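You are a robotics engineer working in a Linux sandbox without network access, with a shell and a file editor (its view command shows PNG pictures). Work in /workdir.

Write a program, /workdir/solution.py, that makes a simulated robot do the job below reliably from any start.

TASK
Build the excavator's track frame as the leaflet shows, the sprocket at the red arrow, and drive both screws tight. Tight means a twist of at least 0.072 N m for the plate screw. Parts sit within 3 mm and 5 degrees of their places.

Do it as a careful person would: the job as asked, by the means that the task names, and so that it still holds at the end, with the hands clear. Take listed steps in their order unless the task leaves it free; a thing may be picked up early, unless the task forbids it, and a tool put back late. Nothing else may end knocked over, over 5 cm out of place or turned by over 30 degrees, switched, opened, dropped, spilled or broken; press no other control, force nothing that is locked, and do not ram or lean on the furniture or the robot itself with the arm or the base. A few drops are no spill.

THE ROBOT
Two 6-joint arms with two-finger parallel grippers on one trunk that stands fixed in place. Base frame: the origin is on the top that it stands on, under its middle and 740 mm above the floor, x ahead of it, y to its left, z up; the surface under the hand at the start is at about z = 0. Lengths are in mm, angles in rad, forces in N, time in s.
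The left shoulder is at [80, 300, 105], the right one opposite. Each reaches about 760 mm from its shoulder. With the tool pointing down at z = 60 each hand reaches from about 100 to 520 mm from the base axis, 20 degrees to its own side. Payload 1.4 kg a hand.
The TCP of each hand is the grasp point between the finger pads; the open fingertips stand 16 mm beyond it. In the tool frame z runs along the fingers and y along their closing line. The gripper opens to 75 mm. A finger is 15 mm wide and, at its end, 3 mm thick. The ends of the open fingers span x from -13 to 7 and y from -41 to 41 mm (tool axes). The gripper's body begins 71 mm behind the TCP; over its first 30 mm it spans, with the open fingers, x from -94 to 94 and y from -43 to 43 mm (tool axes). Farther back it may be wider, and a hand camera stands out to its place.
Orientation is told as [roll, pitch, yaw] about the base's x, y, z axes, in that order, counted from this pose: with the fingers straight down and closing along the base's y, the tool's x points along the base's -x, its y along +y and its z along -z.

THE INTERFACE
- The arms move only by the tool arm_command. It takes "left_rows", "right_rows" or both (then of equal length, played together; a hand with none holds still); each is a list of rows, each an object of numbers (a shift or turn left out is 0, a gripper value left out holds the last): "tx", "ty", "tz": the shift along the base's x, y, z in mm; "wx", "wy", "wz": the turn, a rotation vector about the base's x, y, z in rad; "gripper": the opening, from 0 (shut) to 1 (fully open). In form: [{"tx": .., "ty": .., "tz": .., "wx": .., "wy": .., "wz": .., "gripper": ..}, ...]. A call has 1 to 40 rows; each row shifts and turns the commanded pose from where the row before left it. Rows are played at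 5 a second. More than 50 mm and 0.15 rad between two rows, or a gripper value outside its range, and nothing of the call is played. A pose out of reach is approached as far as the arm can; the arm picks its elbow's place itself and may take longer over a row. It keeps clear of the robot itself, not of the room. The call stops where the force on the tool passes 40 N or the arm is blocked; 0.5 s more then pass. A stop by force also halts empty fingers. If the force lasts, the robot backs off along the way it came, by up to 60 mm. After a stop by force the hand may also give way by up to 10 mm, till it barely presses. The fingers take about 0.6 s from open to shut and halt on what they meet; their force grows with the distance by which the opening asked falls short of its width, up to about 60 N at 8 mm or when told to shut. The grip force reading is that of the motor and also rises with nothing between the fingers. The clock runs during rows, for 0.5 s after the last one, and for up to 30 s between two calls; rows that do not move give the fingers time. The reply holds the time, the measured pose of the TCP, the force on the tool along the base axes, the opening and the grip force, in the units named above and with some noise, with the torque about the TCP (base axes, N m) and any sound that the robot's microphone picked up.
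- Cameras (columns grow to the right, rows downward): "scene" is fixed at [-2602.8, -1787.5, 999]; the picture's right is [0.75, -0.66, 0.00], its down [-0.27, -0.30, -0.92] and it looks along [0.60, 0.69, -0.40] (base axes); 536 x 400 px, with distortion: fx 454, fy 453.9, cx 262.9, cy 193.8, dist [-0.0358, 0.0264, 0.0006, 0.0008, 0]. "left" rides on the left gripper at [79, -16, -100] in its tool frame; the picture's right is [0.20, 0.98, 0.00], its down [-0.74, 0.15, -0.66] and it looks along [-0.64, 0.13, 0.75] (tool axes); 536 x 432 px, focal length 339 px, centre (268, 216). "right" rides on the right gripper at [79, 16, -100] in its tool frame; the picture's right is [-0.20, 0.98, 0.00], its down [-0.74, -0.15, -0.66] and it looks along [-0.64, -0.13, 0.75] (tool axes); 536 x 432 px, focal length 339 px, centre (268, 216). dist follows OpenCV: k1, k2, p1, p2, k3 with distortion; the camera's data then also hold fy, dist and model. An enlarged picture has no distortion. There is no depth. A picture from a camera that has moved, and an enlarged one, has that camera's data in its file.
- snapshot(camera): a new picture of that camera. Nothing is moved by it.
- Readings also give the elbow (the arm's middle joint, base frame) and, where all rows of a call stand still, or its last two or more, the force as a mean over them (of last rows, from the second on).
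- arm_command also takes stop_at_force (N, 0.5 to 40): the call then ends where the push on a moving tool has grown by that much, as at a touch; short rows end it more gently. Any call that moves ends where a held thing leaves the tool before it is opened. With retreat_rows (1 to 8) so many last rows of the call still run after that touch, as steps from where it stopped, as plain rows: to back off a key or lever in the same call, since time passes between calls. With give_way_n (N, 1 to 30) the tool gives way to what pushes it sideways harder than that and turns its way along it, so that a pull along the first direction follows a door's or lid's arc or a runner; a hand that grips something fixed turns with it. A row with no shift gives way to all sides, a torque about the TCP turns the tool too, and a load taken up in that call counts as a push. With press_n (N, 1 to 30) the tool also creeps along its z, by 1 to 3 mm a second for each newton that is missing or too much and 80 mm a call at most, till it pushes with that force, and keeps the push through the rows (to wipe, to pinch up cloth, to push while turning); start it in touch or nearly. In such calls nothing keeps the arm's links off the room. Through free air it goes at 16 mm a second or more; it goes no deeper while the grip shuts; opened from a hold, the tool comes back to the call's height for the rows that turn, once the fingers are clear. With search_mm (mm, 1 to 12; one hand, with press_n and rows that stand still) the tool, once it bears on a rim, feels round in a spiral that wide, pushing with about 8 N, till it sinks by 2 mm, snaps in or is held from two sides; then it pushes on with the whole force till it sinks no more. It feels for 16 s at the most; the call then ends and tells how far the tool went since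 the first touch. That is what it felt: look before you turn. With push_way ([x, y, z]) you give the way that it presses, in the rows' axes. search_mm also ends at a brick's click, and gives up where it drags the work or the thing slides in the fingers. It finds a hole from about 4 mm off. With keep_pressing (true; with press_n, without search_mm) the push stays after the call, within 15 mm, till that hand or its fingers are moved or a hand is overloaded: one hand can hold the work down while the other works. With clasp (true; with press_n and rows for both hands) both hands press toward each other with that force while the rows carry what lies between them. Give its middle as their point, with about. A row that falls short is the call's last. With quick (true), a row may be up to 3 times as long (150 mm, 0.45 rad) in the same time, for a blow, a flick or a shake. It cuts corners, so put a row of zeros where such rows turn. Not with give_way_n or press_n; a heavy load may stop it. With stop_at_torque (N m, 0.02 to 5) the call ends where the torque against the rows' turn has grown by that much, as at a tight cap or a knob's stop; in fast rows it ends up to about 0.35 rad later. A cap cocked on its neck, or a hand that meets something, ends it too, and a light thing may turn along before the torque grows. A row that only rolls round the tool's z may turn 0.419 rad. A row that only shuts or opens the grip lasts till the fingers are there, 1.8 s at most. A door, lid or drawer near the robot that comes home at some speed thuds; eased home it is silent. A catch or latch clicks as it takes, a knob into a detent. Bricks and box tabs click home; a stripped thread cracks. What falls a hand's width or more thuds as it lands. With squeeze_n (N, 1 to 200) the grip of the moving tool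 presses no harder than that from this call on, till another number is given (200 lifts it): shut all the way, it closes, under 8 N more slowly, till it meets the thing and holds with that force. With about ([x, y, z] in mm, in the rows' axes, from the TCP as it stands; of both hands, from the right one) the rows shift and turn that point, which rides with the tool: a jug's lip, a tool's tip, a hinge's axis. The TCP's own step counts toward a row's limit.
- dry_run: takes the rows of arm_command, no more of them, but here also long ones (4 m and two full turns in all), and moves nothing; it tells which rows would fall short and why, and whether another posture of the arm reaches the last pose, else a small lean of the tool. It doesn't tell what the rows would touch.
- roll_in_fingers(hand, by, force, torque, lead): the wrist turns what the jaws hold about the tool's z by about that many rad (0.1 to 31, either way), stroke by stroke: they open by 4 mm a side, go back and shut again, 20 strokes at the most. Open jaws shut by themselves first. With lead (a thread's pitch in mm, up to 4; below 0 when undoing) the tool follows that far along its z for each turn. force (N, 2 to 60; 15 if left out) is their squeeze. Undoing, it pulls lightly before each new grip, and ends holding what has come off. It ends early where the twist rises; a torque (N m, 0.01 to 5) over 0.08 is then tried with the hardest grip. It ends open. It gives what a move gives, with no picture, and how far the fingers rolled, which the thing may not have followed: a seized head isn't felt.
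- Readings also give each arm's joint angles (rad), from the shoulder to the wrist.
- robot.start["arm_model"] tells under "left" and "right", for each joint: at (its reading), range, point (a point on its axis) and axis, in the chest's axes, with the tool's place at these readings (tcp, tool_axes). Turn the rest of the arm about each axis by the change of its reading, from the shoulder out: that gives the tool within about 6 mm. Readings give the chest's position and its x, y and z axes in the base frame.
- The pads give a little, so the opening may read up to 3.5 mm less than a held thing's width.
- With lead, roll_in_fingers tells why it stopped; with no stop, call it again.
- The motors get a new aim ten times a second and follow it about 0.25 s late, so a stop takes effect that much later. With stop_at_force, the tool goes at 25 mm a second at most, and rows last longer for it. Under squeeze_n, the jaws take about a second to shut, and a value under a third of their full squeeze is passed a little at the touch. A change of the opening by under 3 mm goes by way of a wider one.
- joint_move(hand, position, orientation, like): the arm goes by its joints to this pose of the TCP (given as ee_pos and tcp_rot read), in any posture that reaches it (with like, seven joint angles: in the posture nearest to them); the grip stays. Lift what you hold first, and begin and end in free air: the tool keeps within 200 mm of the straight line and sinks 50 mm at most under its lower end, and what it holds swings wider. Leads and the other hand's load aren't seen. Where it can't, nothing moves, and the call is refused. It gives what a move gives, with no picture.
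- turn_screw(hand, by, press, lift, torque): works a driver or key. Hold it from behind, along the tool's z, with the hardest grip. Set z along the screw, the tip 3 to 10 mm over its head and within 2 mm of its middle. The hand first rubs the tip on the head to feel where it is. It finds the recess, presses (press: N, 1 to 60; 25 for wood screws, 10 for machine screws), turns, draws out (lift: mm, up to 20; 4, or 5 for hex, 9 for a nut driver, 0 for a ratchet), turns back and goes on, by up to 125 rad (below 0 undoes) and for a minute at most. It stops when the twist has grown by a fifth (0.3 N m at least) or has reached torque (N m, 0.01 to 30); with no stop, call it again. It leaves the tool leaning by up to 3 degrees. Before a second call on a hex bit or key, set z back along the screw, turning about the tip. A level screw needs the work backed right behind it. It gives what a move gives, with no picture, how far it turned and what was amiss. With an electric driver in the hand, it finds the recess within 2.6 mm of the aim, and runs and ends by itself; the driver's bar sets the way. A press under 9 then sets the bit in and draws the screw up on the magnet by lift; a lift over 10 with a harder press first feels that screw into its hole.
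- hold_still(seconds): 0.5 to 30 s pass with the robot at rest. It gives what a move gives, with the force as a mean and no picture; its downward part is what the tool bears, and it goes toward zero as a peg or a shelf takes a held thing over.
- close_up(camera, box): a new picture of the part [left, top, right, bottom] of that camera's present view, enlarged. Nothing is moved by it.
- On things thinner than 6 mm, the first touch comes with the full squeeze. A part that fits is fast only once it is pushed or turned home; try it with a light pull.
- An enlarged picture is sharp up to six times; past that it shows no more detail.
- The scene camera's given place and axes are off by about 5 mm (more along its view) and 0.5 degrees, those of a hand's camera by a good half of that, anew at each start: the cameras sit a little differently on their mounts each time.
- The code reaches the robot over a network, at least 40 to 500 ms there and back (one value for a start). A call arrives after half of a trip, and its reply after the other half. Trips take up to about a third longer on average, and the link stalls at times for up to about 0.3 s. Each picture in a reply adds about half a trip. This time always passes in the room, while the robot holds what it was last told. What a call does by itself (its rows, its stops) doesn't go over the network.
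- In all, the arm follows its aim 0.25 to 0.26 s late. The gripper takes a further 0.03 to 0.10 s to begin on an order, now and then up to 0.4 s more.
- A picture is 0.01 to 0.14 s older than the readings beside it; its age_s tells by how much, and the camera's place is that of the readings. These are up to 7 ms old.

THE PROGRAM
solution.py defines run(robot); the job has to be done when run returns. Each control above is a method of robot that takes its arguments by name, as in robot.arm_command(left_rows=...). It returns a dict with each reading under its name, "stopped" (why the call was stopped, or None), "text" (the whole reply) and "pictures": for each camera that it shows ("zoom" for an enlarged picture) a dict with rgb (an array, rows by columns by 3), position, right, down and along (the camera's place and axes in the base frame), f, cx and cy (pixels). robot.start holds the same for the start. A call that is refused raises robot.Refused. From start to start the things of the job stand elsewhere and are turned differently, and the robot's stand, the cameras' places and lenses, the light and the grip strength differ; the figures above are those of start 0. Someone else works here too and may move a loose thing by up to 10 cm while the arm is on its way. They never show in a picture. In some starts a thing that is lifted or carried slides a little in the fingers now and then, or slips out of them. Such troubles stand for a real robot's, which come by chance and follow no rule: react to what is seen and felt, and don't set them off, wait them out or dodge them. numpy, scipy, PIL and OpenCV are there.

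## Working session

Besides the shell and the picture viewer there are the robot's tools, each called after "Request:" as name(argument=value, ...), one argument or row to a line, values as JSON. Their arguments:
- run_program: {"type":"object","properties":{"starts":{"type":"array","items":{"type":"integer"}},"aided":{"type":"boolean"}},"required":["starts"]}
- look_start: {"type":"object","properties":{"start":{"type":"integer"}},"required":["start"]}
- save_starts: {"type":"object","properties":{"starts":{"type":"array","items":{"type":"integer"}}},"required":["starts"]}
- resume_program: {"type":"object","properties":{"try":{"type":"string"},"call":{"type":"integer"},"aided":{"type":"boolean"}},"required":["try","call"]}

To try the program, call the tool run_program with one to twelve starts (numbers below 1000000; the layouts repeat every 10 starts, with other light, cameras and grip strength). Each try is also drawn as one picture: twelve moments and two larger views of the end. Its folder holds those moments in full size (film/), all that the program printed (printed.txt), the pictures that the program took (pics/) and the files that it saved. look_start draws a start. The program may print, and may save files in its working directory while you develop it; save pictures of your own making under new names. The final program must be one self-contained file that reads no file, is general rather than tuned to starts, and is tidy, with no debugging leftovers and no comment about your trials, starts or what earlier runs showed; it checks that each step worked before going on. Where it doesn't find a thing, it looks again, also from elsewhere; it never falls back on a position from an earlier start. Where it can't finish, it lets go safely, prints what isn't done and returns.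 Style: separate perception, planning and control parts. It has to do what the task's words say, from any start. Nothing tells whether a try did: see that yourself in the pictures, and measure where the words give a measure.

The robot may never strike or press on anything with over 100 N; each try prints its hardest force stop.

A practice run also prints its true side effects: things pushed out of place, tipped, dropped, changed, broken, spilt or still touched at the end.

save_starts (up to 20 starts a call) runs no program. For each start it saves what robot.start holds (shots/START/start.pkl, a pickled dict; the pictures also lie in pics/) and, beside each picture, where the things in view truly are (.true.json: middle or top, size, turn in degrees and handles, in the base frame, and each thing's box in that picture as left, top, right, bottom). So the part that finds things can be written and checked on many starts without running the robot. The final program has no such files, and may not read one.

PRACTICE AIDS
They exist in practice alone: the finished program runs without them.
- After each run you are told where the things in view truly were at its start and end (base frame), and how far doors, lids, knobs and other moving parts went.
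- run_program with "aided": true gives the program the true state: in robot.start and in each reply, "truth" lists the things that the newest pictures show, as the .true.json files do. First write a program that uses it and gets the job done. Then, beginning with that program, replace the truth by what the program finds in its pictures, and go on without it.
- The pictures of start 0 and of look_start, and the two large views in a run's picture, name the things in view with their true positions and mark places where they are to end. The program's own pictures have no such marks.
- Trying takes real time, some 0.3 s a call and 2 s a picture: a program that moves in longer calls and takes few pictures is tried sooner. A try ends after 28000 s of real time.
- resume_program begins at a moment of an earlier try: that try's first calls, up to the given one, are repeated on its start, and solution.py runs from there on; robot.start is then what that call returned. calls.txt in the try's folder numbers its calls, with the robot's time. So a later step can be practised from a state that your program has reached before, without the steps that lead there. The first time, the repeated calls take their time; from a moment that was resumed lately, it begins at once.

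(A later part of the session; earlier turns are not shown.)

```bash
cd /workdir; python3 -c "
import json
sizes={}
for i in range(10):
    seen={}
    for c in ['scene','left','right']:
        for t in json.load(open(f'shots/{i}/pics/000_{c}.true.json'))['things']:
            seen[(t['name'],tuple(t.get('centre',t.get('top',[]))))]=t
            sizes.setdefault(t['name'],set()).add((tuple(t.get('size',[])),tuple(sorted(t.keys()-{'box','name','centre','size','yaw','tilt','foot_top_z'}))))
    print('--',i)
    print('; '.join(f\"{t['name']} {[int(v) for v in k[1]]} y{t.get('yaw')}\"+(f\" t{t.get('tilt')}\" if t.get('tilt',0)>1 else '') for k,t in seen.items() if 'box of' not in t['name'] and 'rest' not in t['name']))
for k,v in sizes.items(): print(k,v)
"
```

```text
-- 0
track frame [248, -177, 18] y-95.0; idler wheel [312, -535, 10] y-172.0; side plate [435, -186, 16] y-93.0; plate screw [510, -309, 8] y112.0; plate screw [495, -361, 8] y136.0; screw block [430, -395, 10] y-90.0; track frame leaflet [638, -263, 133] y-92.0; electric cross screwdriver [470, -529, 159] y-93.0; tool block [468, -571, 35] y-93.0; cross screwdriver [466, -612, 101] y-93.0
-- 1
track frame [286, -166, 18] y-48.0; idler wheel [367, -391, 10] y122.0; track roller [502, -364, 12] y-162.0; side plate [393, -31, 16] y-55.0; plate screw [545, -101, 8] y-57.0; plate screw [465, -228, 8] y77.0; screw block [513, -187, 10] y-45.0; way bar (green end pushed in: it drives in; red: o [637, -254, 108] yNone; electric cross screwdriver [640, -250, 159] y-28.0; electric cross screwdriver shaft [640, -249, 55] yNone; tool block [677, -268, 35] y-28.0; cross screwdriver [714, -287, 101] y-28.0; track frame leaflet [571, 96, 133] y-44.0
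-- 2
track frame [301, -142, 18] y141.0; axle bush [282, 185, 12] y131.0; idler wheel [571, -475, 10] y10.0; track roller [320, -441, 12] y144.0; track roller [374, -396, 12] y-57.0; side plate [355, -63, 16] y-45.0; plate screw [449, -193, 8] y60.0; screw block [513, -187, 10] y-45.0; way bar (green end pushed in: it drives in; red: o [628, -284, 108] yNone; electric cross screwdriver [629, -280, 159] y-19.0; electric cross screwdriver shaft [629, -279, 55] yNone; tool block [669, -292, 35] y-19.0; cross screwdriver [708, -306, 101] y-19.0; track frame leaflet [610, 49, 133] y-45.0
-- 3
track frame [165, -121, 18] y178.0; axle bush [425, 212, 12] y149.0; idler wheel [245, -333, 10] y-88.0; track roller [453, 110, 12] y-39.0; side plate [443, -76, 16] y-84.0; plate screw [482, -324, 20] y-88.0; screw block [482, -304, 10] y-88.0; way bar (green end pushed in: it drives in; red: o [502, -423, 108] yNone; electric cross screwdriver [506, -421, 159] y-73.0; tool block [520, -461, 35] y-73.0; cross screwdriver [532, -500, 101] y-73.0; track frame leaflet [664, -97, 133] y-86.0
-- 4
track frame [286, -125, 18] y-86.0; idler wheel [160, -406, 10] y-133.0; track roller [502, 137, 12] y169.0; track roller [373, -136, 12] y15.0; side plate [445, -31, 16] y-89.0; plate screw [502, -187, 8] y-64.0; plate screw [370, -253, 8] y21.0; screw block [430, -295, 10] y-90.0; way bar (green end pushed in: it drives in; red: o [422, -425, 108] yNone; electric cross screwdriver [427, -427, 159] y-109.0; electric cross screwdriver shaft [427, -427, 55] yNone; tool block [414, -467, 35] y-109.0; cross screwdriver [401, -506, 101] y-109.0; track frame leaflet [647, -58, 133] y-88.0
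-- 5
track frame [35, -124, 18] y175.0; side plate [265, -63, 16] y-93.0; plate screw [348, -279, 8] y124.0; plate screw [355, -380, 8] y179.0; track frame leaflet [499, -153, 133] y-96.0; screw block [280, -295, 10] y-90.0; electric cross screwdriver [207, -445, 159] y-65.0; tool block [225, -482, 35] y-65.0; cross screwdriver [243, -520, 101] y-65.0
-- 6
track frame [218, -154, 18] y162.0; axle bush [442, 271, 12] y84.0; drive sprocket [188, -20, 10] y-5.0; idler wheel [404, -470, 10] y-37.0; side plate [409, -37, 16] y-93.0; plate screw [430, -268, 20] y-98.0; plate screw [477, -241, 8] y90.0; screw block [428, -288, 10] y-98.0; way bar (green end pushed in: it drives in; red: o [549, -359, 108] yNone; electric cross screwdriver [553, -360, 159] y-108.0; electric cross screwdriver shaft [554, -360, 55] yNone; cross screwdriver [529, -440, 101] y-108.0; tool block [541, -400, 35] y-108.0; track frame leaflet [662, -30, 133] y-88.0
-- 7
track frame [287, -234, 18] y-104.0; idler wheel [140, -491, 10] y-134.0; carrier roller [374, -203, 12] y67.0; side plate [427, -185, 16] y-90.0; plate screw [482, -304, 8] y100.0; plate screw [502, -330, 8] y-45.0; screw block [430, -395, 10] y-90.0; track frame leaflet [668, -263, 133] y-92.0; electric cross screwdriver [498, -555, 159] y-112.0; tool block [483, -595, 35] y-112.0; cross screwdriver [467, -633, 101] y-112.0
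-- 8
track frame [327, -184, 18] y134.0; idler wheel [224, -236, 10] y-29.0; track roller [577, -385, 12] y-164.0; track roller [522, -367, 12] y62.0; side plate [338, -10, 16] y-45.0; plate screw [395, -164, 8] y152.0; plate screw [472, -248, 8] y40.0; screw block [513, -187, 10] y-45.0; way bar (green end pushed in: it drives in; red: o [649, -253, 108] yNone; electric cross screwdriver [652, -250, 159] y-46.0; electric cross screwdriver shaft [653, -249, 55] yNone; tool block [682, -279, 35] y-46.0; cross screwdriver [711, -309, 101] y-46.0; track frame leaflet [510, 48, 133] y-51.0
-- 9
track frame [272, -118, 18] y125.0; idler wheel [240, -368, 10] y5.0; track roller [381, -311, 12] y87.0; carrier roller [526, -351, 12] y-80.0; side plate [371, 8, 16] y-47.0; plate screw [539, -103, 8] y75.0; screw block [513, -187, 10] y-45.0; electric cross screwdriver [646, -293, 159] y-15.0; electric cross screwdriver shaft [646, -293, 55] yNone; tool block [687, -303, 35] y-15.0; track frame leaflet [524, 92, 133] y-43.0; cross screwdriver [727, -314, 101] y-15.0
track frame {((268.0, 56.0, 36.0), ())}
idler wheel {((53.0, 53.0, 20.0), ())}
side plate {((268.0, 56.0, 4.0), ())}
plate screw {((9.0, 9.0, 16.0), ())}
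screw block {((80.0, 44.0, 19.0), ())}
plate rest {((120.0, 40.0, 14.0), ())}
track frame leaflet {((420.0, 193.0, 265.0), ())}
electric cross screwdriver {((42.0, 42.0, 134.0), ())}
tool block {((190.0, 70.0, 70.0), ())}
box of track bolts {((112.0, 70.0, 58.0), ())}
cross screwdriver {((32.0, 28.0, 190.0), ())}
box of shims {((104.0, 70.0, 50.0), ())}
track roller {((24.0, 24.0, 23.0), ())}
way bar (green end pushed in: it drives in; red: o {((), ('axis', 'moves', 'now', 'shut_open'))}
electric cross screwdriver shaft {((), ('axis', 'moves', 'now', 'pivot', 'shut_open'))}
axle bush {((19.0, 19.0, 23.0), ())}
drive sprocket {((58.0, 58.0, 20.0), ())}
carrier roller {((16.0, 16.0, 23.0), ())}
```

```bash
cd /workdir; python3 -c "
import json
for t in json.load(open(f'shots/1/pics/000_right.true.json'))['things']:
    if 'screwdriver' in t['name'] or 'bar' in t['name']: print(t)
import pickle
for i in range(10):
    s=pickle.load(open(f'shots/{i}/start.pkl','rb'))
    print(i,s['left_ee_pos'],s['right_ee_pos'],s['right_tcp_rot'], s['pictures']['right']['f'], s['pictures']['left']['f'],s['chest position'])
"
```

```text
{'name': 'way bar (green end pushed in: it drives in; red: o', 'centre': [637.0, -254.0, 108.0], 'moves': 'slides', 'axis': [-0.46, -0.89, -0.01], 'now': 5.0, 'shut_open': [-5.0, 5.0], 'box': [338, 377, 396, 392]}
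{'name': 'electric cross screwdriver', 'centre': [640.0, -250.0, 159.0], 'size': [42.0, 42.0, 134.0], 'yaw': -28.0, 'tilt': 0, 'foot_top_z': [92.0, 226.0], 'box': [355, 365, 391, 391]}
{'name': 'electric cross screwdriver shaft', 'centre': [640.0, -249.0, 55.0], 'moves': 'turns', 'axis': [0.0, -0.01, 1.0], 'pivot': [640.0, -248.0, 6.0], 'now': -0.0, 'shut_open': [0.0, 360.0], 'box': [359, 343, 371, 366]}
{'name': 'cross screwdriver', 'centre': [714.0, -287.0, 101.0], 'size': [32.0, 28.0, 190.0], 'yaw': -28.0, 'tilt': 1, 'foot_top_z': [6.0, 196.0], 'box': [326, 381, 333, 394]}
0 [398.7, 297.1, 131.6] [398.1, -297.2, 131.3] [0.005, 0.0, 0.0] 339.4 339.4 [-0.0, 0.1, 105.0]
1 [308.0, 297.4, 131.3] [399.0, -297.5, 131.2] [0.005, -0.004, -0.003] 339.4 339.4 [-0.1, 0.0, 105.1]
2 [306.7, 297.9, 138.7] [398.7, -297.3, 131.1] [0.005, -0.003, -0.007] 339.4 339.4 [-0.3, -0.2, 105.0]
3 [399.2, 297.3, 121.6] [397.9, -297.5, 131.1] [0.003, 0.0, -0.005] 339.4 339.4 [0.1, 0.1, 105.1]
4 [399.2, 297.4, 120.5] [396.7, -297.4, 131.4] [0.003, 0.004, -0.009] 339.4 339.4 [0.1, -0.0, 104.9]
5 [398.4, 297.0, 134.3] [386.9, -219.9, 132.2] [0.004, 0.002, 0.004] 339.4 339.4 [-0.0, 0.2, 105.1]
6 [398.9, 297.3, 128.6] [399.7, -297.7, 130.8] [0.005, -0.007, -0.005] 339.4 339.4 [-0.1, 0.0, 105.0]
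7 [397.0, 297.5, 131.8] [398.6, -297.3, 130.9] [0.007, -0.005, -0.006] 339.4 339.4 [-0.1, -0.1, 104.9]
8 [307.0, 297.3, 131.8] [398.5, -297.7, 131.3] [0.004, -0.002, -0.001] 339.4 339.4 [-0.1, 0.0, 105.0]
9 [307.3, 297.2, 180.6] [398.5, -297.6, 130.9] [0.005, -0.002, -0.004] 339.4 339.4 [0.1, 0.1, 105.0]
```

```bash
mkdir -p /workdir/dev; cd /workdir; cat > solution.py <<'EOF'
import numpy as np, pickle, time
from scipy.spatial.transform import Rotation as Rot

def rpy(r): return Rot.from_euler('xyz', r)
def run(robot):
    s=robot.start
    cmd={h:[np.array(s[h+'_ee_pos'],float), rpy(s[h+'_tcp_rot'])] for h in ('left','right')}
    log=[]
    def move(h,p,r,g=None):
        p=np.array(p,float); R=rpy(r)
        dp=p-cmd[h][0]; dw=(R*cmd[h][1].inv()).as_rotvec()
        n=int(max(1,np.ceil(np.linalg.norm(dp)/30),np.ceil(np.linalg.norm(dw)/0.12)))
        row=dict(zip(('tx','ty','tz','wx','wy','wz'),map(float,np.r_[dp,dw]/n)))
        if g is not None: row['gripper']=g
        o=robot.arm_command(**{h+'_rows':[row]*n+[{'tx':0}]*2})
        cmd[h]=[p,R]
        print('move',p,r,'->',o[h+'_ee_pos'],o[h+'_tcp_rot'],o['stopped'],list(o['pictures']))
        log.append(o)
        return o
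    o=move('right',[398,-297,250],[0,0,0],0.0)
    print(o['text'])
    o=move('right',[400,-263,330],[0,-0.6,0.2])
    o=robot.close_up(camera='right',box=[100,0,436,270]); print(o['text']); log.append(o)
    o=move('right',[420,-263,330],[0,-0.85,0.2])
    o=robot.close_up(camera='right',box=[100,0,436,270]); log.append(o)
    o=move('right',[300,-263,300],[0,0.3,0.2])
    o=move('right',[250,-263,300],[0,0.6,0.2])
    o=move('left',[300,100,300],[0,0.3,-0.2],0.0)
    o=move('left',[250,100,300],[0,0.6,-0.2])
    o=robot.snapshot(camera='right'); print(o['text']); print(o.keys())
    pickle.dump(log,open('log.pkl','wb'))
EOF
```

```text
(no output)
```

Request:
run_program(
  starts=[0],
  aided=true,
)

```text
start 0: the program ran to its end; ended at 11 s after 10 calls; force stops 0; side effects: none; picture: runs/003_start0/film.png
truly, at the start (base frame, mm): track frame middle [248.0, -177.0, 18.0], turned -95.0 degrees; idler wheel middle [312.0, -535.0, 10.0], turned -172.0 degrees; side plate middle [435.0, -186.0, 16.0], turned -93.0 degrees; plate screw middle [510.0, -309.0, 8.0], turned 112.0 degrees; plate screw middle [495.0, -361.0, 8.0], turned 136.0 degrees; screw block middle [430.0, -395.0, 10.0], turned -90.0 degrees; plate rest middle [435.0, -186.0, 7.0], turned -93.0 degrees; track frame leaflet middle [638.0, -263.0, 133.0], turned -92.0 degrees; electric cross screwdriver middle [470.0, -529.0, 159.0], turned -93.0 degrees; tool block middle [468.0, -571.0, 35.0], turned -93.0 degrees; box of track bolts middle [700.0, 283.0, 29.0], turned -89.0 degrees; cross screwdriver middle [466.0, -612.0, 101.0], turned -93.0 degrees; box of shims middle [708.0, 147.0, 25.0], turned -88.0 degrees
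truly, at the end (base frame, mm): track frame middle [248.0, -177.0, 18.0], turned -95.0 degrees; drive sprocket middle [347.0, -49.0, 10.0], turned -14.0 degrees; idler wheel middle [312.0, -535.0, 10.0], turned -172.0 degrees; side plate middle [435.0, -186.0, 16.0], turned -93.0 degrees; plate screw middle [510.0, -309.0, 8.0], turned 112.0 degrees; plate screw middle [495.0, -361.0, 8.0], turned 136.0 degrees; plate rest middle [435.0, -186.0, 7.0], turned -93.0 degrees; screw block middle [430.0, -395.0, 10.0], turned -90.0 degrees; electric cross screwdriver middle [470.0, -529.0, 159.0], turned -93.0 degrees; track frame leaflet middle [638.0, -263.0, 133.0], turned -92.0 degrees; box of track bolts middle [700.0, 283.0, 29.0], turned -89.0 degrees; box of shims middle [708.0, 147.0, 25.0], turned -88.0 degrees; tool block middle [468.0, -571.0, 35.0], turned -93.0 degrees; cross screwdriver middle [466.0, -612.0, 101.0], turned -93.0 degrees
move [ 398. -297.  250.] [0, 0, 0] -> [397.8, -296.3, 153.9] [0.007, -0.007, 0.004] None []
time: 1.3
left_ee_pos: [398.7, 297.1, 131.7]
left_tcp_rot: [-0.007, -0.004, 0.004]
left_contact_force: [1.0, -0.2, 0.6]
left_torque: [-0.02, -0.01, 0.02]
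left_opening: 75.0
left_grasp_force: 0.1
left_joint angles: [0.003, 0.433, 0.0, 1.269, 1.435, 1.564, 0.007]
left_elbow: [190.9, 299.0, 345.1]
right_ee_pos: [397.8, -296.3, 153.9]
right_tcp_rot: [0.007, -0.007, 0.004]
right_contact_force: [-4.6, -1.4, -3.0]
right_torque: [0.02, -0.02, 0.02]
right_opening: 0.0
right_grasp_force: 46.4
right_joint angles: [0.007, 0.443, 0.0, 1.164, 1.527, 1.566, 0.003]
right_elbow: [192.9, -298.7, 344.0]
right hand out of reach, approached as far as the arm can: row 1 (row 1: joint 4 at its end (1 is at the shoulder); short by 6.0 mm and 0.0 rad)
right joints allow a turn about the tool's z of: [2.094, -2.094]
chest position: [-0.0, 0.1, 105.0]
chest axes: [[1.0, 0.0, 0.0], [0.0, 1.0, 0.0], [0.0, 0.0, 1.0]]
move [ 400. -263.  330.] [0, -0.6, 0.2] -> [398.4, -264.7, 233.6] [0.002, -0.597, 0.196] None []
1.60 times; it has an f, cx and cy of its own
move [ 420. -263.  330.] [0, -0.85, 0.2] -> [419.0, -263.3, 233.3] [-0.002, -0.849, 0.204] None []
move [ 300. -263.  300.] [0, 0.3, 0.2] -> [348.5, -263.2, 215.3] [0.009, -0.18, 0.202] None []
move [ 250. -263.  300.] [0, 0.6, 0.2] -> [347.9, -263.4, 214.5] [0.009, -0.176, 0.202] None []
move [300. 100. 300.] [0, 0.3, -0.2] -> [388.3, 274.9, 148.9] [-0.005, 0.026, -0.024] None []
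move [250. 100. 300.] [0, 0.6, -0.2] -> [385.2, 275.0, 147.7] [-0.003, 0.033, -0.019] None []
taken
dict_keys(['stopped', 'text', 'taken', 'truth', 'pictures'])
```

```bash
cd /workdir; ls runs/003_start0 runs/003_start0/pics; cat runs/003_start0/calls.txt | cut -c1-200; python3 -c "
from PIL import Image
import glob
fs=sorted(glob.glob('runs/003_start0/pics/*.png'))
ims=[Image.open(f).rotate(180) for f in fs if '000_' not in f]
print([i.size for i in ims])
W=Image.new('RGB',(sum(i.size[0] for i in ims),max(i.size[1] for i in ims)))
x=0
for i in ims: W.paste(i,(x,0)); x+=i.size[0]
W.save('pics/a.png')
"
```

```text
runs/003_start0:
calls.txt
film
film.png
log.pkl
pics
printed.txt
solution.py

runs/003_start0/pics:
000_left.json
000_left.png
000_right.json
000_right.png
000_scene.json
000_scene.png
003_zoom.json
003_zoom.png
006_zoom.json
006_zoom.png
012_right.json
012_right.png
1 1.3 s arm_command
2 3.6 s arm_command
3 3.8 s close_up
4 5.5 s arm_command
5 5.6 s close_up
6 7.8 s arm_command
7 8.6 s arm_command
8 9.7 s arm_command
9 10.5 s arm_command
10 10.7 s snapshot
[(536, 432), (536, 432), (536, 432)]
```

View /workdir/pics/a.png

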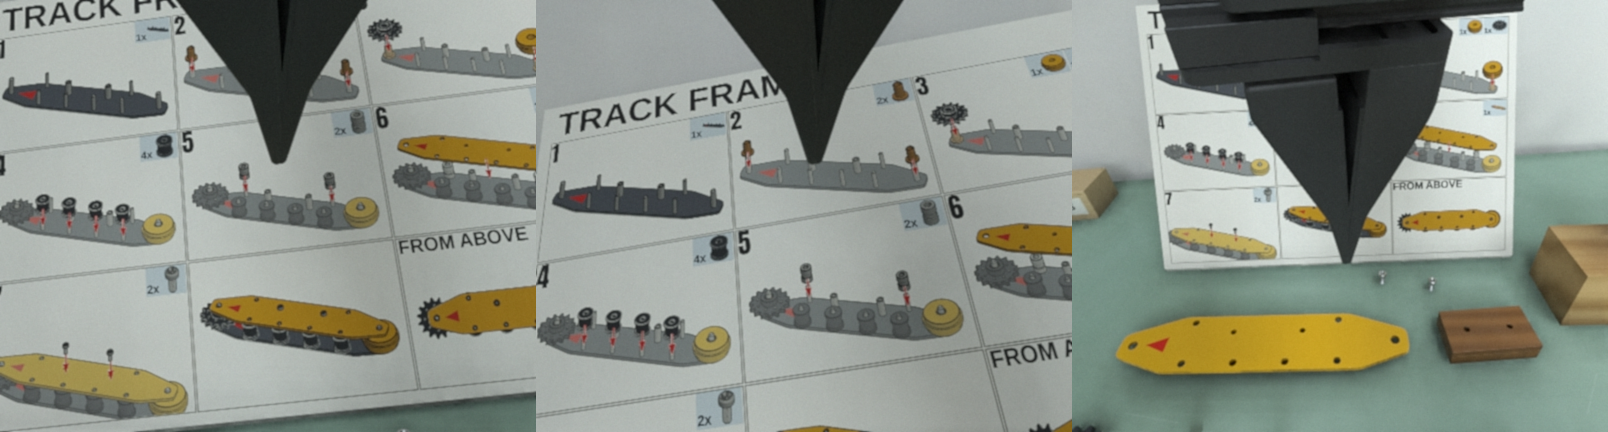

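```bash
cd /workdir; cat > dev/kin.py <<'EOF'
import numpy as np, pickle
from scipy.spatial.transform import Rotation as Rot
from scipy.optimize import least_squares
class Kin:
    def __init__(s,start,h):
        m=start['arm_model'][h]; s.at=np.array(m['at']); s.rng=np.array(m['range']); s.pt=np.array(m['point'])+start['chest position']
        s.ax=np.array(m['axis']); s.tcp=np.array(m['tcp'])+start['chest position']; s.R=Rot.from_matrix(np.array(m['tool_axes']).T).as_matrix()
        s.idx=[0,1,3,4,5,6]
    def fk(s,q):
        R=np.eye(3); t=np.zeros(3)
        for i in s.idx:
            a=s.ax[i]/np.linalg.norm(s.ax[i])
            Ri=Rot.from_rotvec(a*(q[i]-s.at[i])).as_matrix()
            t=t+R@(s.pt[i]-Ri@s.pt[i]); R=R@Ri
        return R@s.tcp+t, R@s.R
    def ik(s,p,R,q0=None):
        q=np.array(s.at if q0 is None else q0,float)
        def res(x):
            q[s.idx]=x; pp,RR=s.fk(q)
            return np.r_[pp-p, 300*Rot.from_matrix(RR@R.T).as_rotvec()]
        lo,hi=s.rng[s.idx].T
        r=least_squares(res,np.clip(q[s.idx],lo+1e-3,hi-1e-3),bounds=(lo,hi),max_nfev=40)
        q[s.idx]=r.x
        return q,np.linalg.norm(r.fun)
R0=np.diag([-1.,1,-1])
def ori(r): return Rot.from_euler('xyz',r).as_matrix()@R0
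EOF
cd dev; python3 -c "
from kin import *
s=pickle.load(open('../shots/0/start.pkl','rb'))
K=Kin(s,'right')
log=pickle.load(open('../runs/003_start0/log.pkl','rb'))
for o in log:
    if 'right_ee_pos' in o:
        p,R=K.fk(o['right_joint angles']); print(p.round(1),o['right_ee_pos'],Rot.from_matrix(R@R0.T).as_euler('xyz').round(3),o['right_tcp_rot'])
for pitch in (0.3,0,-0.1,-0.2,-0.35,-0.6,-1.0,-1.57):
    print('pitch',pitch)
    out=[]
    for r in range(100,760,50):
        zs=[z for z in range(0,420,20) if K.ik(np.array([60+r,-300,z]),ori([0,pitch,0]))[1]<1]
        out.append(f'{r}:{min(zs)}-{max(zs)}' if zs else f'{r}:-')
    print(' '.join(out))
"
```

```text
[ 398.  -296.5  154. ] [397.8, -296.3, 153.9] [ 0.005 -0.008  0.004] [0.007, -0.007, 0.004]
[ 398.5 -264.2  233.8] [398.4, -264.7, 233.6] [ 0.001 -0.599  0.196] [0.002, -0.597, 0.196]
[ 418.7 -263.5  233.2] [419.0, -263.3, 233.3] [-0.003 -0.847  0.203] [-0.002, -0.849, 0.204]
[ 348.3 -262.8  215.5] [348.5, -263.2, 215.3] [ 0.009 -0.18   0.202] [0.009, -0.18, 0.202]
[ 347.5 -262.9  214.3] [347.9, -263.4, 214.5] [ 0.01  -0.175  0.202] [0.009, -0.176, 0.202]
[ 347.5 -262.9  214.3] [347.9, -263.4, 214.5] [ 0.01  -0.175  0.202] [0.009, -0.176, 0.202]
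[ 347.5 -262.9  214.3] [347.9, -263.4, 214.5] [ 0.01  -0.175  0.202] [0.009, -0.176, 0.202]
pitch 0.3
100:0-120 150:0-120 200:0-120 250:0-100 300:0-80 350:0-40 400:- 450:- 500:- 550:- 600:- 650:- 700:- 750:-
pitch 0
100:0-140 150:0-160 200:0-180 250:0-180 300:0-160 350:0-140 400:0-100 450:0-40 500:- 550:- 600:- 650:- 700:- 750:-
pitch -0.1
100:0-160 150:0-180 200:0-180 250:0-200 300:0-180 350:0-160 400:0-140 450:0-100 500:- 550:- 600:- 650:- 700:- 750:-
pitch -0.2
100:0-160 150:0-200 200:0-200 250:0-220 300:0-220 350:0-200 400:0-180 450:0-140 500:0-60 550:- 600:- 650:- 700:- 750:-
pitch -0.35
100:0-180 150:0-220 200:0-240 250:0-260 300:0-260 350:0-240 400:0-220 450:0-180 500:0-120 550:0-20 600:- 650:- 700:- 750:-
pitch -0.6
100:0-240 150:0-280 200:0-300 250:0-320 300:0-320 350:0-320 400:0-300 450:0-260 500:0-220 550:0-160 600:0-60 650:- 700:- 750:-
pitch -1.0
100:140-360 150:80-400 200:40-400 250:20-400 300:0-400 350:0-400 400:0-400 450:0-380 500:0-340 550:0-300 600:0-260 650:0-180 700:0-60 750:-
pitch -1.57
100:300-400 150:280-400 200:220-400 250:160-400 300:140-400 350:80-400 400:80-400 450:60-400 500:20-400 550:0-400 600:0-400 650:0-400 700:0-320 750:0-220
```

View /workdir/runs/003_start0/film.png

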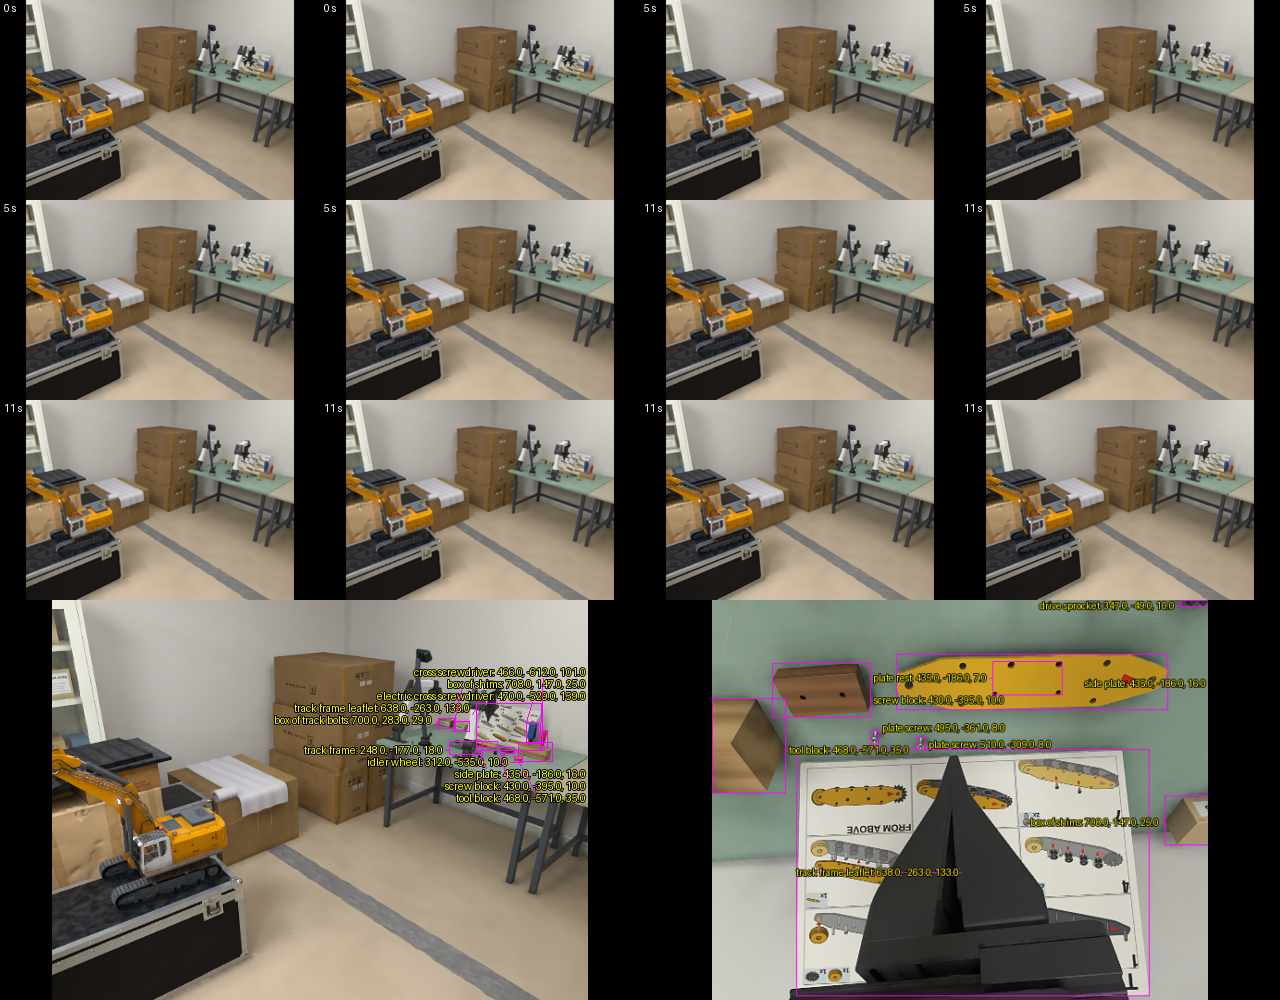

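```bash
cd /workdir/dev; cat > t1.py <<'EOF'
from kin import *
from scipy.optimize import minimize
s=pickle.load(open('../shots/0/start.pkl','rb'))
K=Kin(s,'right')
c=s['pictures']['right']; p=np.array(s['right_ee_pos']); R=ori(s['right_tcp_rot'])
cp=R.T@(c['position']-p); cR=R.T@np.array([c['right'],c['down'],c['along']]).T
print(cp,cR.T)
for q2 in (-0.6,-0.3,0,0.3):
  for q3 in (0.9,1.2,1.5):
    for q5,q6 in ((0.6,1.9),(0.6,-1.9),(-0.6,1.9),(-0.6,-1.9)):
        q=np.array([0,q2,0,q3,1.48,1.565+q5,q6])
        p,R=K.fk(q); C=p+R@cp; A=R@cR
        if A[2,2]<-0.8: print(q2,q3,q5,q6,'tcp',p.round(),'cam',C.round(),'along',A[:,2].round(2),'down',A[:,1].round(2),'hit',(C-A[:,2]*C[2]/A[2,2]).round())
EOF
python3 t1.py
```

```text
[ 78.1         15.49881042 -99.72375282] [[-0.201       0.97961875 -0.00130194]
 [-0.7377     -0.15211257 -0.65786878]
 [-0.6446     -0.13136739  0.75315258]]
-0.6 1.5 -0.6 1.9 tcp [ 225. -171.  397.] cam [ 170. -171.  512.] along [ 0.41 -0.04 -0.91] down [-0.39 -0.91 -0.14] hit [ 400. -192.    0.]
-0.3 1.2 -0.6 1.9 tcp [ 296. -171.  431.] cam [ 241. -171.  546.] along [ 0.41 -0.04 -0.91] down [-0.39 -0.91 -0.14] hit [ 487. -194.    0.]
-0.3 1.5 0.6 -1.9 tcp [ 305. -428.  340.] cam [ 258. -437.  458.] along [ 0.37  0.12 -0.92] down [-0.14  0.99  0.07] hit [ 439. -378.    0.]
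-0.3 1.5 -0.6 1.9 tcp [ 305. -171.  341.] cam [ 286. -171.  467.] along [ 0.12 -0.04 -0.99] down [-0.42 -0.91 -0.02] hit [ 344. -189.    0.]
0 0.9 -0.6 1.9 tcp [ 374. -171.  443.] cam [ 319. -171.  558.] along [ 0.41 -0.04 -0.91] down [-0.39 -0.91 -0.14] hit [ 570. -194.    0.]
0 1.2 0.6 -1.9 tcp [ 383. -428.  351.] cam [ 336. -437.  470.] along [ 0.37  0.12 -0.92] down [-0.14  0.99  0.07] hit [ 522. -377.    0.]
0 1.2 -0.6 1.9 tcp [ 383. -171.  353.] cam [ 364. -171.  479.] along [ 0.12 -0.04 -0.99] down [-0.42 -0.91 -0.02] hit [ 423. -189.    0.]
0 1.5 0.6 -1.9 tcp [ 364. -428.  263.] cam [ 355. -437.  389.] along [ 0.08  0.12 -0.99] down [-0.11  0.99  0.11] hit [ 385. -390.    0.]
0 1.5 -0.6 1.9 tcp [ 364. -171.  264.] cam [ 384. -171.  390.] along [-0.18 -0.04 -0.98] down [-0.4  -0.91  0.11] hit [ 314. -186.    0.]
0.3 0.9 0.6 -1.9 tcp [ 461. -428.  340.] cam [ 414. -437.  458.] along [ 0.37  0.12 -0.92] down [-0.14  0.99  0.07] hit [ 595. -378.    0.]
0.3 0.9 -0.6 1.9 tcp [ 461. -171.  341.] cam [ 442. -171.  467.] along [ 0.12 -0.04 -0.99] down [-0.42 -0.91 -0.02] hit [ 500. -189.    0.]
0.3 1.2 0.6 -1.9 tcp [ 443. -428.  251.] cam [ 433. -437.  378.] along [ 0.08  0.12 -0.99] down [-0.11  0.99  0.11] hit [ 462. -392.    0.]
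0.3 1.2 -0.6 1.9 tcp [ 442. -171.  252.] cam [ 462. -171.  378.] along [-0.18 -0.04 -0.98] down [-0.4  -0.91  0.11] hit [ 394. -186.    0.]
0.3 1.5 0.6 -1.9 tcp [ 398. -428.  171.] cam [ 426. -437.  296.] along [-0.22  0.12 -0.97] down [-0.08  0.99  0.14] hit [ 359. -401.    0.]
0.3 1.5 -0.6 1.9 tcp [ 399. -171.  173.] cam [ 455. -171.  287.] along [-0.46 -0.04 -0.89] down [-0.36 -0.91  0.22] hit [ 306. -183.    0.]
```

```bash
cd /workdir; cat > dev/lib0.py <<'EOF'
import numpy as np, pickle, time
from scipy.spatial.transform import Rotation as Rot
from scipy.optimize import least_squares
R0=np.diag([-1.,1,-1])
def ori(r): return Rot.from_euler('xyz',r).as_matrix()@R0
def rv(R): return Rot.from_matrix(R).as_rotvec()
def rm(v): return Rot.from_rotvec(v).as_matrix()
class Arm:
    def __init__(s,robot,h,start=None):
        start=start or robot.start
        s.robot=robot; s.h=h
        m=start['arm_model'][h]; s.at=np.array(m['at']); s.rng=np.array(m['range']); s.pt=np.array(m['point'])+start['chest position']
        s.ax=np.array(m['axis']); s.tcp=np.array(m['tcp'])+start['chest position']; s.R0=Rot.from_matrix(np.array(m['tool_axes']).T).as_matrix()
        s.idx=[0,1,3,4,5,6]; s.take(start); s.log=[]
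    def take(s,o):
        h=s.h; s.p=np.array(o[h+'_ee_pos']); s.R=ori(o[h+'_tcp_rot']); s.q=np.array(o[h+'_joint angles']); s.o=o
    def fk(s,q):
        R=np.eye(3); t=np.zeros(3)
        for i in s.idx:
            a=s.ax[i]/np.linalg.norm(s.ax[i])
            Ri=rm(a*(q[i]-s.at[i]))
            t=t+R@(s.pt[i]-Ri@s.pt[i]); R=R@Ri
        return R@s.tcp+t, R@s.R0
    def ik(s,p,R,q0=None):
        q=np.array(s.q if q0 is None else q0,float)
        def res(x):
            q[s.idx]=x; pp,RR=s.fk(q)
            return np.r_[pp-p, 300*rv(RR@R.T)]
        lo,hi=s.rng[s.idx].T
        r=least_squares(res,np.clip(q[s.idx],lo+1e-3,hi-1e-3),bounds=(lo,hi),max_nfev=60)
        q[s.idx]=r.x
        return q,np.linalg.norm(r.fun)
    def send(s,rows,**k):
        for i in range(0,len(rows),40):
            o=s.robot.arm_command(**{s.h+'_rows':rows[i:i+40]},**k); s.take(o)
            extra=[l for l in o['text'].split('\n') if not l.startswith(('left_','right_','chest','time')) and 'joints allow' not in l]
            if extra or o['stopped']: print('  !',s.h,o['stopped'],extra)
            if o['stopped']: break
        return o
    def path(s,poses,g=None,**k):
        p,R=s.p,s.R; rows=[]
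        for p1,R1 in poses:
            rows.append(dict(zip(('tx','ty','tz','wx','wy','wz'),map(float,np.r_[p1-p,rv(R1@R.T)])))); p,R=p1,R1
        if g is not None: rows[0]['gripper']=g
        return s.send(rows,**k)
    def goq(s,q,g=None):
        q=np.array(q,float); n=1
        while True:
            ps=[(s.p,s.R)]+[s.fk(s.q+(q-s.q)*(i+1)/n) for i in range(n)]
            if all(np.linalg.norm(a[0]-b[0])<40 and np.linalg.norm(rv(a[1]@b[1].T))<0.13 for a,b in zip(ps,ps[1:])): break
            n+=1
        return s.path(ps[1:],g)
    def go(s,p,R=None,g=None,step=30,**k):
        p=np.array(p,float); R=s.R if R is None else R
        w=rv(R@s.R.T); n=int(max(1,np.ceil(np.linalg.norm(p-s.p)/step),np.ceil(np.linalg.norm(w)/0.12)))
        return s.path([(s.p+(p-s.p)*(i+1)/n, rm(w*(i+1)/n)@s.R) for i in range(n)],g,**k)
    def grip(s,g,**k): return s.send([{'gripper':g}],**k)
    def snap(s,box=None,tag=''):
        o=s.robot.snapshot(camera=s.h) if box is None else s.robot.close_up(camera=s.h,box=[float(b) for b in box])
        pic=dict(list(o['pictures'].values())[0]); pic.update(q=s.q.copy(),p=s.p.copy(),R=s.R.copy(),hand=s.h,truth=o.get('truth'),box=box,tag=tag,opening=s.o[s.h+'_opening'])
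        s.log.append(pic); return pic
EOF
cat > solution.py <<'EOF'
import sys; sys.path.insert(0,'/workdir/dev')
from lib0 import *
def run(robot):
    t0=time.time()
    L,R=Arm(robot,'left'),Arm(robot,'right')
    for A in (L,R):
        A.goq([A.q[0],-0.3,0,1.5,1.48,1.565,0],0.0)
    for A,azs in ((L,(1.1,0.6,0.05,-0.5)),(R,(-1.6,-1.05,-0.5,0.05,0.6,1.1))):
        for az in azs:
            A.goq([az,-0.3,0,1.5,1.48,0.965,1.9])
            print(A.h,A.q,A.p)
            A.snap()
    pickle.dump(dict(start=robot.start,pics=L.log+R.log),open('log.pkl','wb'))
    print('real',time.time()-t0)
EOF
```

```text
(no output)
```

Request:
run_program(
  starts=[0],
  aided=true,
)

```text
start 0: the program ran to its end; ended at 28 s after 22 calls; force stops 0; side effects: none; picture: runs/004_start0/film.png
truly, at the start (base frame, mm): track frame middle [248.0, -177.0, 18.0], turned -95.0 degrees; idler wheel middle [312.0, -535.0, 10.0], turned -172.0 degrees; side plate middle [435.0, -186.0, 16.0], turned -93.0 degrees; plate screw middle [510.0, -309.0, 8.0], turned 112.0 degrees; plate screw middle [495.0, -361.0, 8.0], turned 136.0 degrees; screw block middle [430.0, -395.0, 10.0], turned -90.0 degrees; plate rest middle [435.0, -186.0, 7.0], turned -93.0 degrees; track frame leaflet middle [638.0, -263.0, 133.0], turned -92.0 degrees; electric cross screwdriver middle [470.0, -529.0, 159.0], turned -93.0 degrees; tool block middle [468.0, -571.0, 35.0], turned -93.0 degrees; box of track bolts middle [700.0, 283.0, 29.0], turned -89.0 degrees; cross screwdriver middle [466.0, -612.0, 101.0], turned -93.0 degrees; box of shims middle [708.0, 147.0, 25.0], turned -88.0 degrees
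truly, at the end (base frame, mm): track frame middle [248.0, -177.0, 18.0], turned -95.0 degrees; drive sprocket middle [347.0, -49.0, 10.0], turned -14.0 degrees; idler wheel middle [312.0, -535.0, 10.0], turned -172.0 degrees; track roller middle [356.0, 198.0, 12.0], turned 156.0 degrees; track roller middle [285.0, 167.0, 12.0], turned 167.0 degrees; carrier roller middle [69.0, 151.0, 12.0], turned 89.0 degrees; side plate middle [435.0, -186.0, 16.0], turned -93.0 degrees
truly, parts that move: way bar (green end pushed in: it drives in; red: o slides from -5 (shut) to 5 (open) mm: 5 at the start, 5 to 5 on the way, 5 at the end; electric cross screwdriver shaft turns from 0 (shut) to 360 (open) degrees: -0 at the start, -0 to -0 on the way, -0 at the end
left [ 1.1   -0.314  0.     1.525  1.466  0.972  1.894] [ 56.   25.3 336.8]
left [ 0.593 -0.297  0.     1.487  1.489  0.956  1.899] [189.6  56.3 343.8]
left [ 0.054 -0.295  0.     1.489  1.487  0.969  1.906] [297.9 158.6 342.3]
left [-0.499 -0.307  0.     1.513  1.477  0.965  1.901] [335.3 303.2 339. ]
right [-1.604 -0.302  0.     1.489  1.487  0.963  1.894] [ 181.  -547.3  343.7]
right [-1.07  -0.291  0.     1.497  1.484  0.955  1.885] [ 291.8 -452.3  340.2]
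right [-0.476 -0.3    0.     1.496  1.48   0.969  1.918] [ 337.1 -298.7  342.2]
right [ 0.042 -0.304  0.     1.503  1.484  0.96   1.894] [ 297.2 -160.6  340.8]
right [ 0.59  -0.304  0.     1.517  1.471  0.958  1.885] [190.4 -56.8 338.4]
right [ 1.103 -0.288  0.     1.499  1.473  0.97   1.901] [ 57.4 -20.1 338.9]
real 24.34065270423889
```

```bash
cd /workdir; cat > dev/mont.py <<'EOF'
import sys, pickle, numpy as np, cv2
def mont(ims,out,cols=3,scale=1.0,labels=None):
    ims=[cv2.resize(i,None,fx=scale,fy=scale,interpolation=cv2.INTER_AREA) if scale!=1 else i.copy() for i in ims]
    h=max(i.shape[0] for i in ims); w=max(i.shape[1] for i in ims); rows=-(-len(ims)//cols)
    W=np.zeros((h*rows,w*min(cols,len(ims)),3),np.uint8)
    for k,i in enumerate(ims):
        if i.ndim==2: i=np.dstack([i]*3)
        i=np.ascontiguousarray(i)
        cv2.putText(i,str(labels[k] if labels else k),(3,14),0,0.45,(255,0,255),1)
        W[k//cols*h:k//cols*h+i.shape[0],k%cols*w:k%cols*w+i.shape[1]]=i
    cv2.imwrite(out,W[...,::-1])
EOF
cd dev; python3 -c "
from mont import *
d=pickle.load(open('../runs/004_start0/log.pkl','rb'))
mont([p['rgb'] for p in d['pics']],'../pics/a.png',4,0.75)
seen={}
for p in d['pics']:
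    tr=p['truth']
    for t in tr: seen[(t['name'],tuple(t['centre']))]=t
for k in sorted(seen): print(k)
print(type(tr), tr[0])
"
```

```text
('axle bush', (339.0, -205.0, 12.0))
('axle bush', (353.0, -136.0, 12.0))
('carrier roller', (69.0, 151.0, 12.0))
('carrier roller', (298.0, -438.0, 12.0))
('cross screwdriver', (466.0, -612.0, 101.0))
('drive sprocket', (347.0, -49.0, 10.0))
('electric cross screwdriver', (470.0, -529.0, 159.0))
('electric cross screwdriver shaft', (470.0, -529.0, 55.0))
('idler wheel', (312.0, -535.0, 10.0))
('plate rest', (435.0, -186.0, 7.0))
('plate screw', (495.0, -361.0, 8.0))
('plate screw', (510.0, -309.0, 8.0))
('screw block', (430.0, -395.0, 10.0))
('side plate', (435.0, -186.0, 16.0))
('tool block', (468.0, -571.0, 35.0))
('track frame', (248.0, -177.0, 18.0))
('track frame leaflet', (638.0, -263.0, 133.0))
('track roller', (177.0, -330.0, 12.0))
('track roller', (285.0, 167.0, 12.0))
('track roller', (309.0, -372.0, 12.0))
('track roller', (356.0, 198.0, 12.0))
('way bar (green end pushed in: it drives in; red: o', (465.0, -529.0, 108.0))
<class 'list'> {'name': 'track frame', 'centre': [248.0, -177.0, 18.0], 'size': [268.0, 56.0, 36.0], 'yaw': -95.0, 'tilt': 0, 'foot_top_z': [0.0, 36.0]}
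```

View /workdir/pics/a.png

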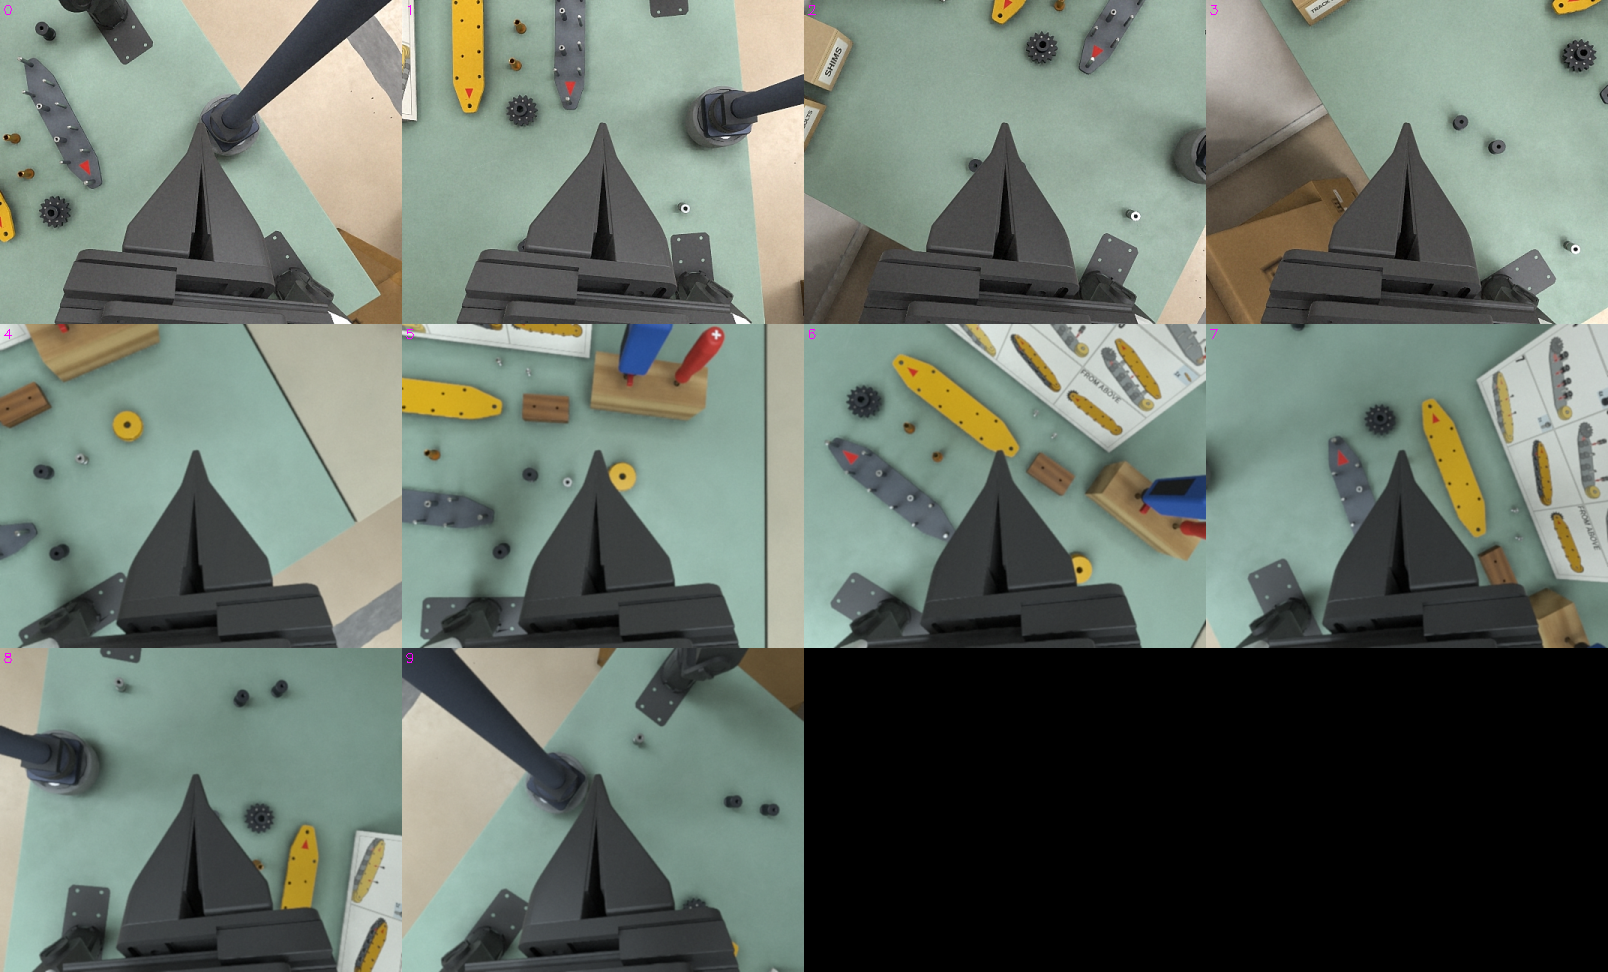

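```bash
cd /workdir; sed -i '/print(A.h,A.q,A.p)/d' solution.py
```

```text
(no output)
```

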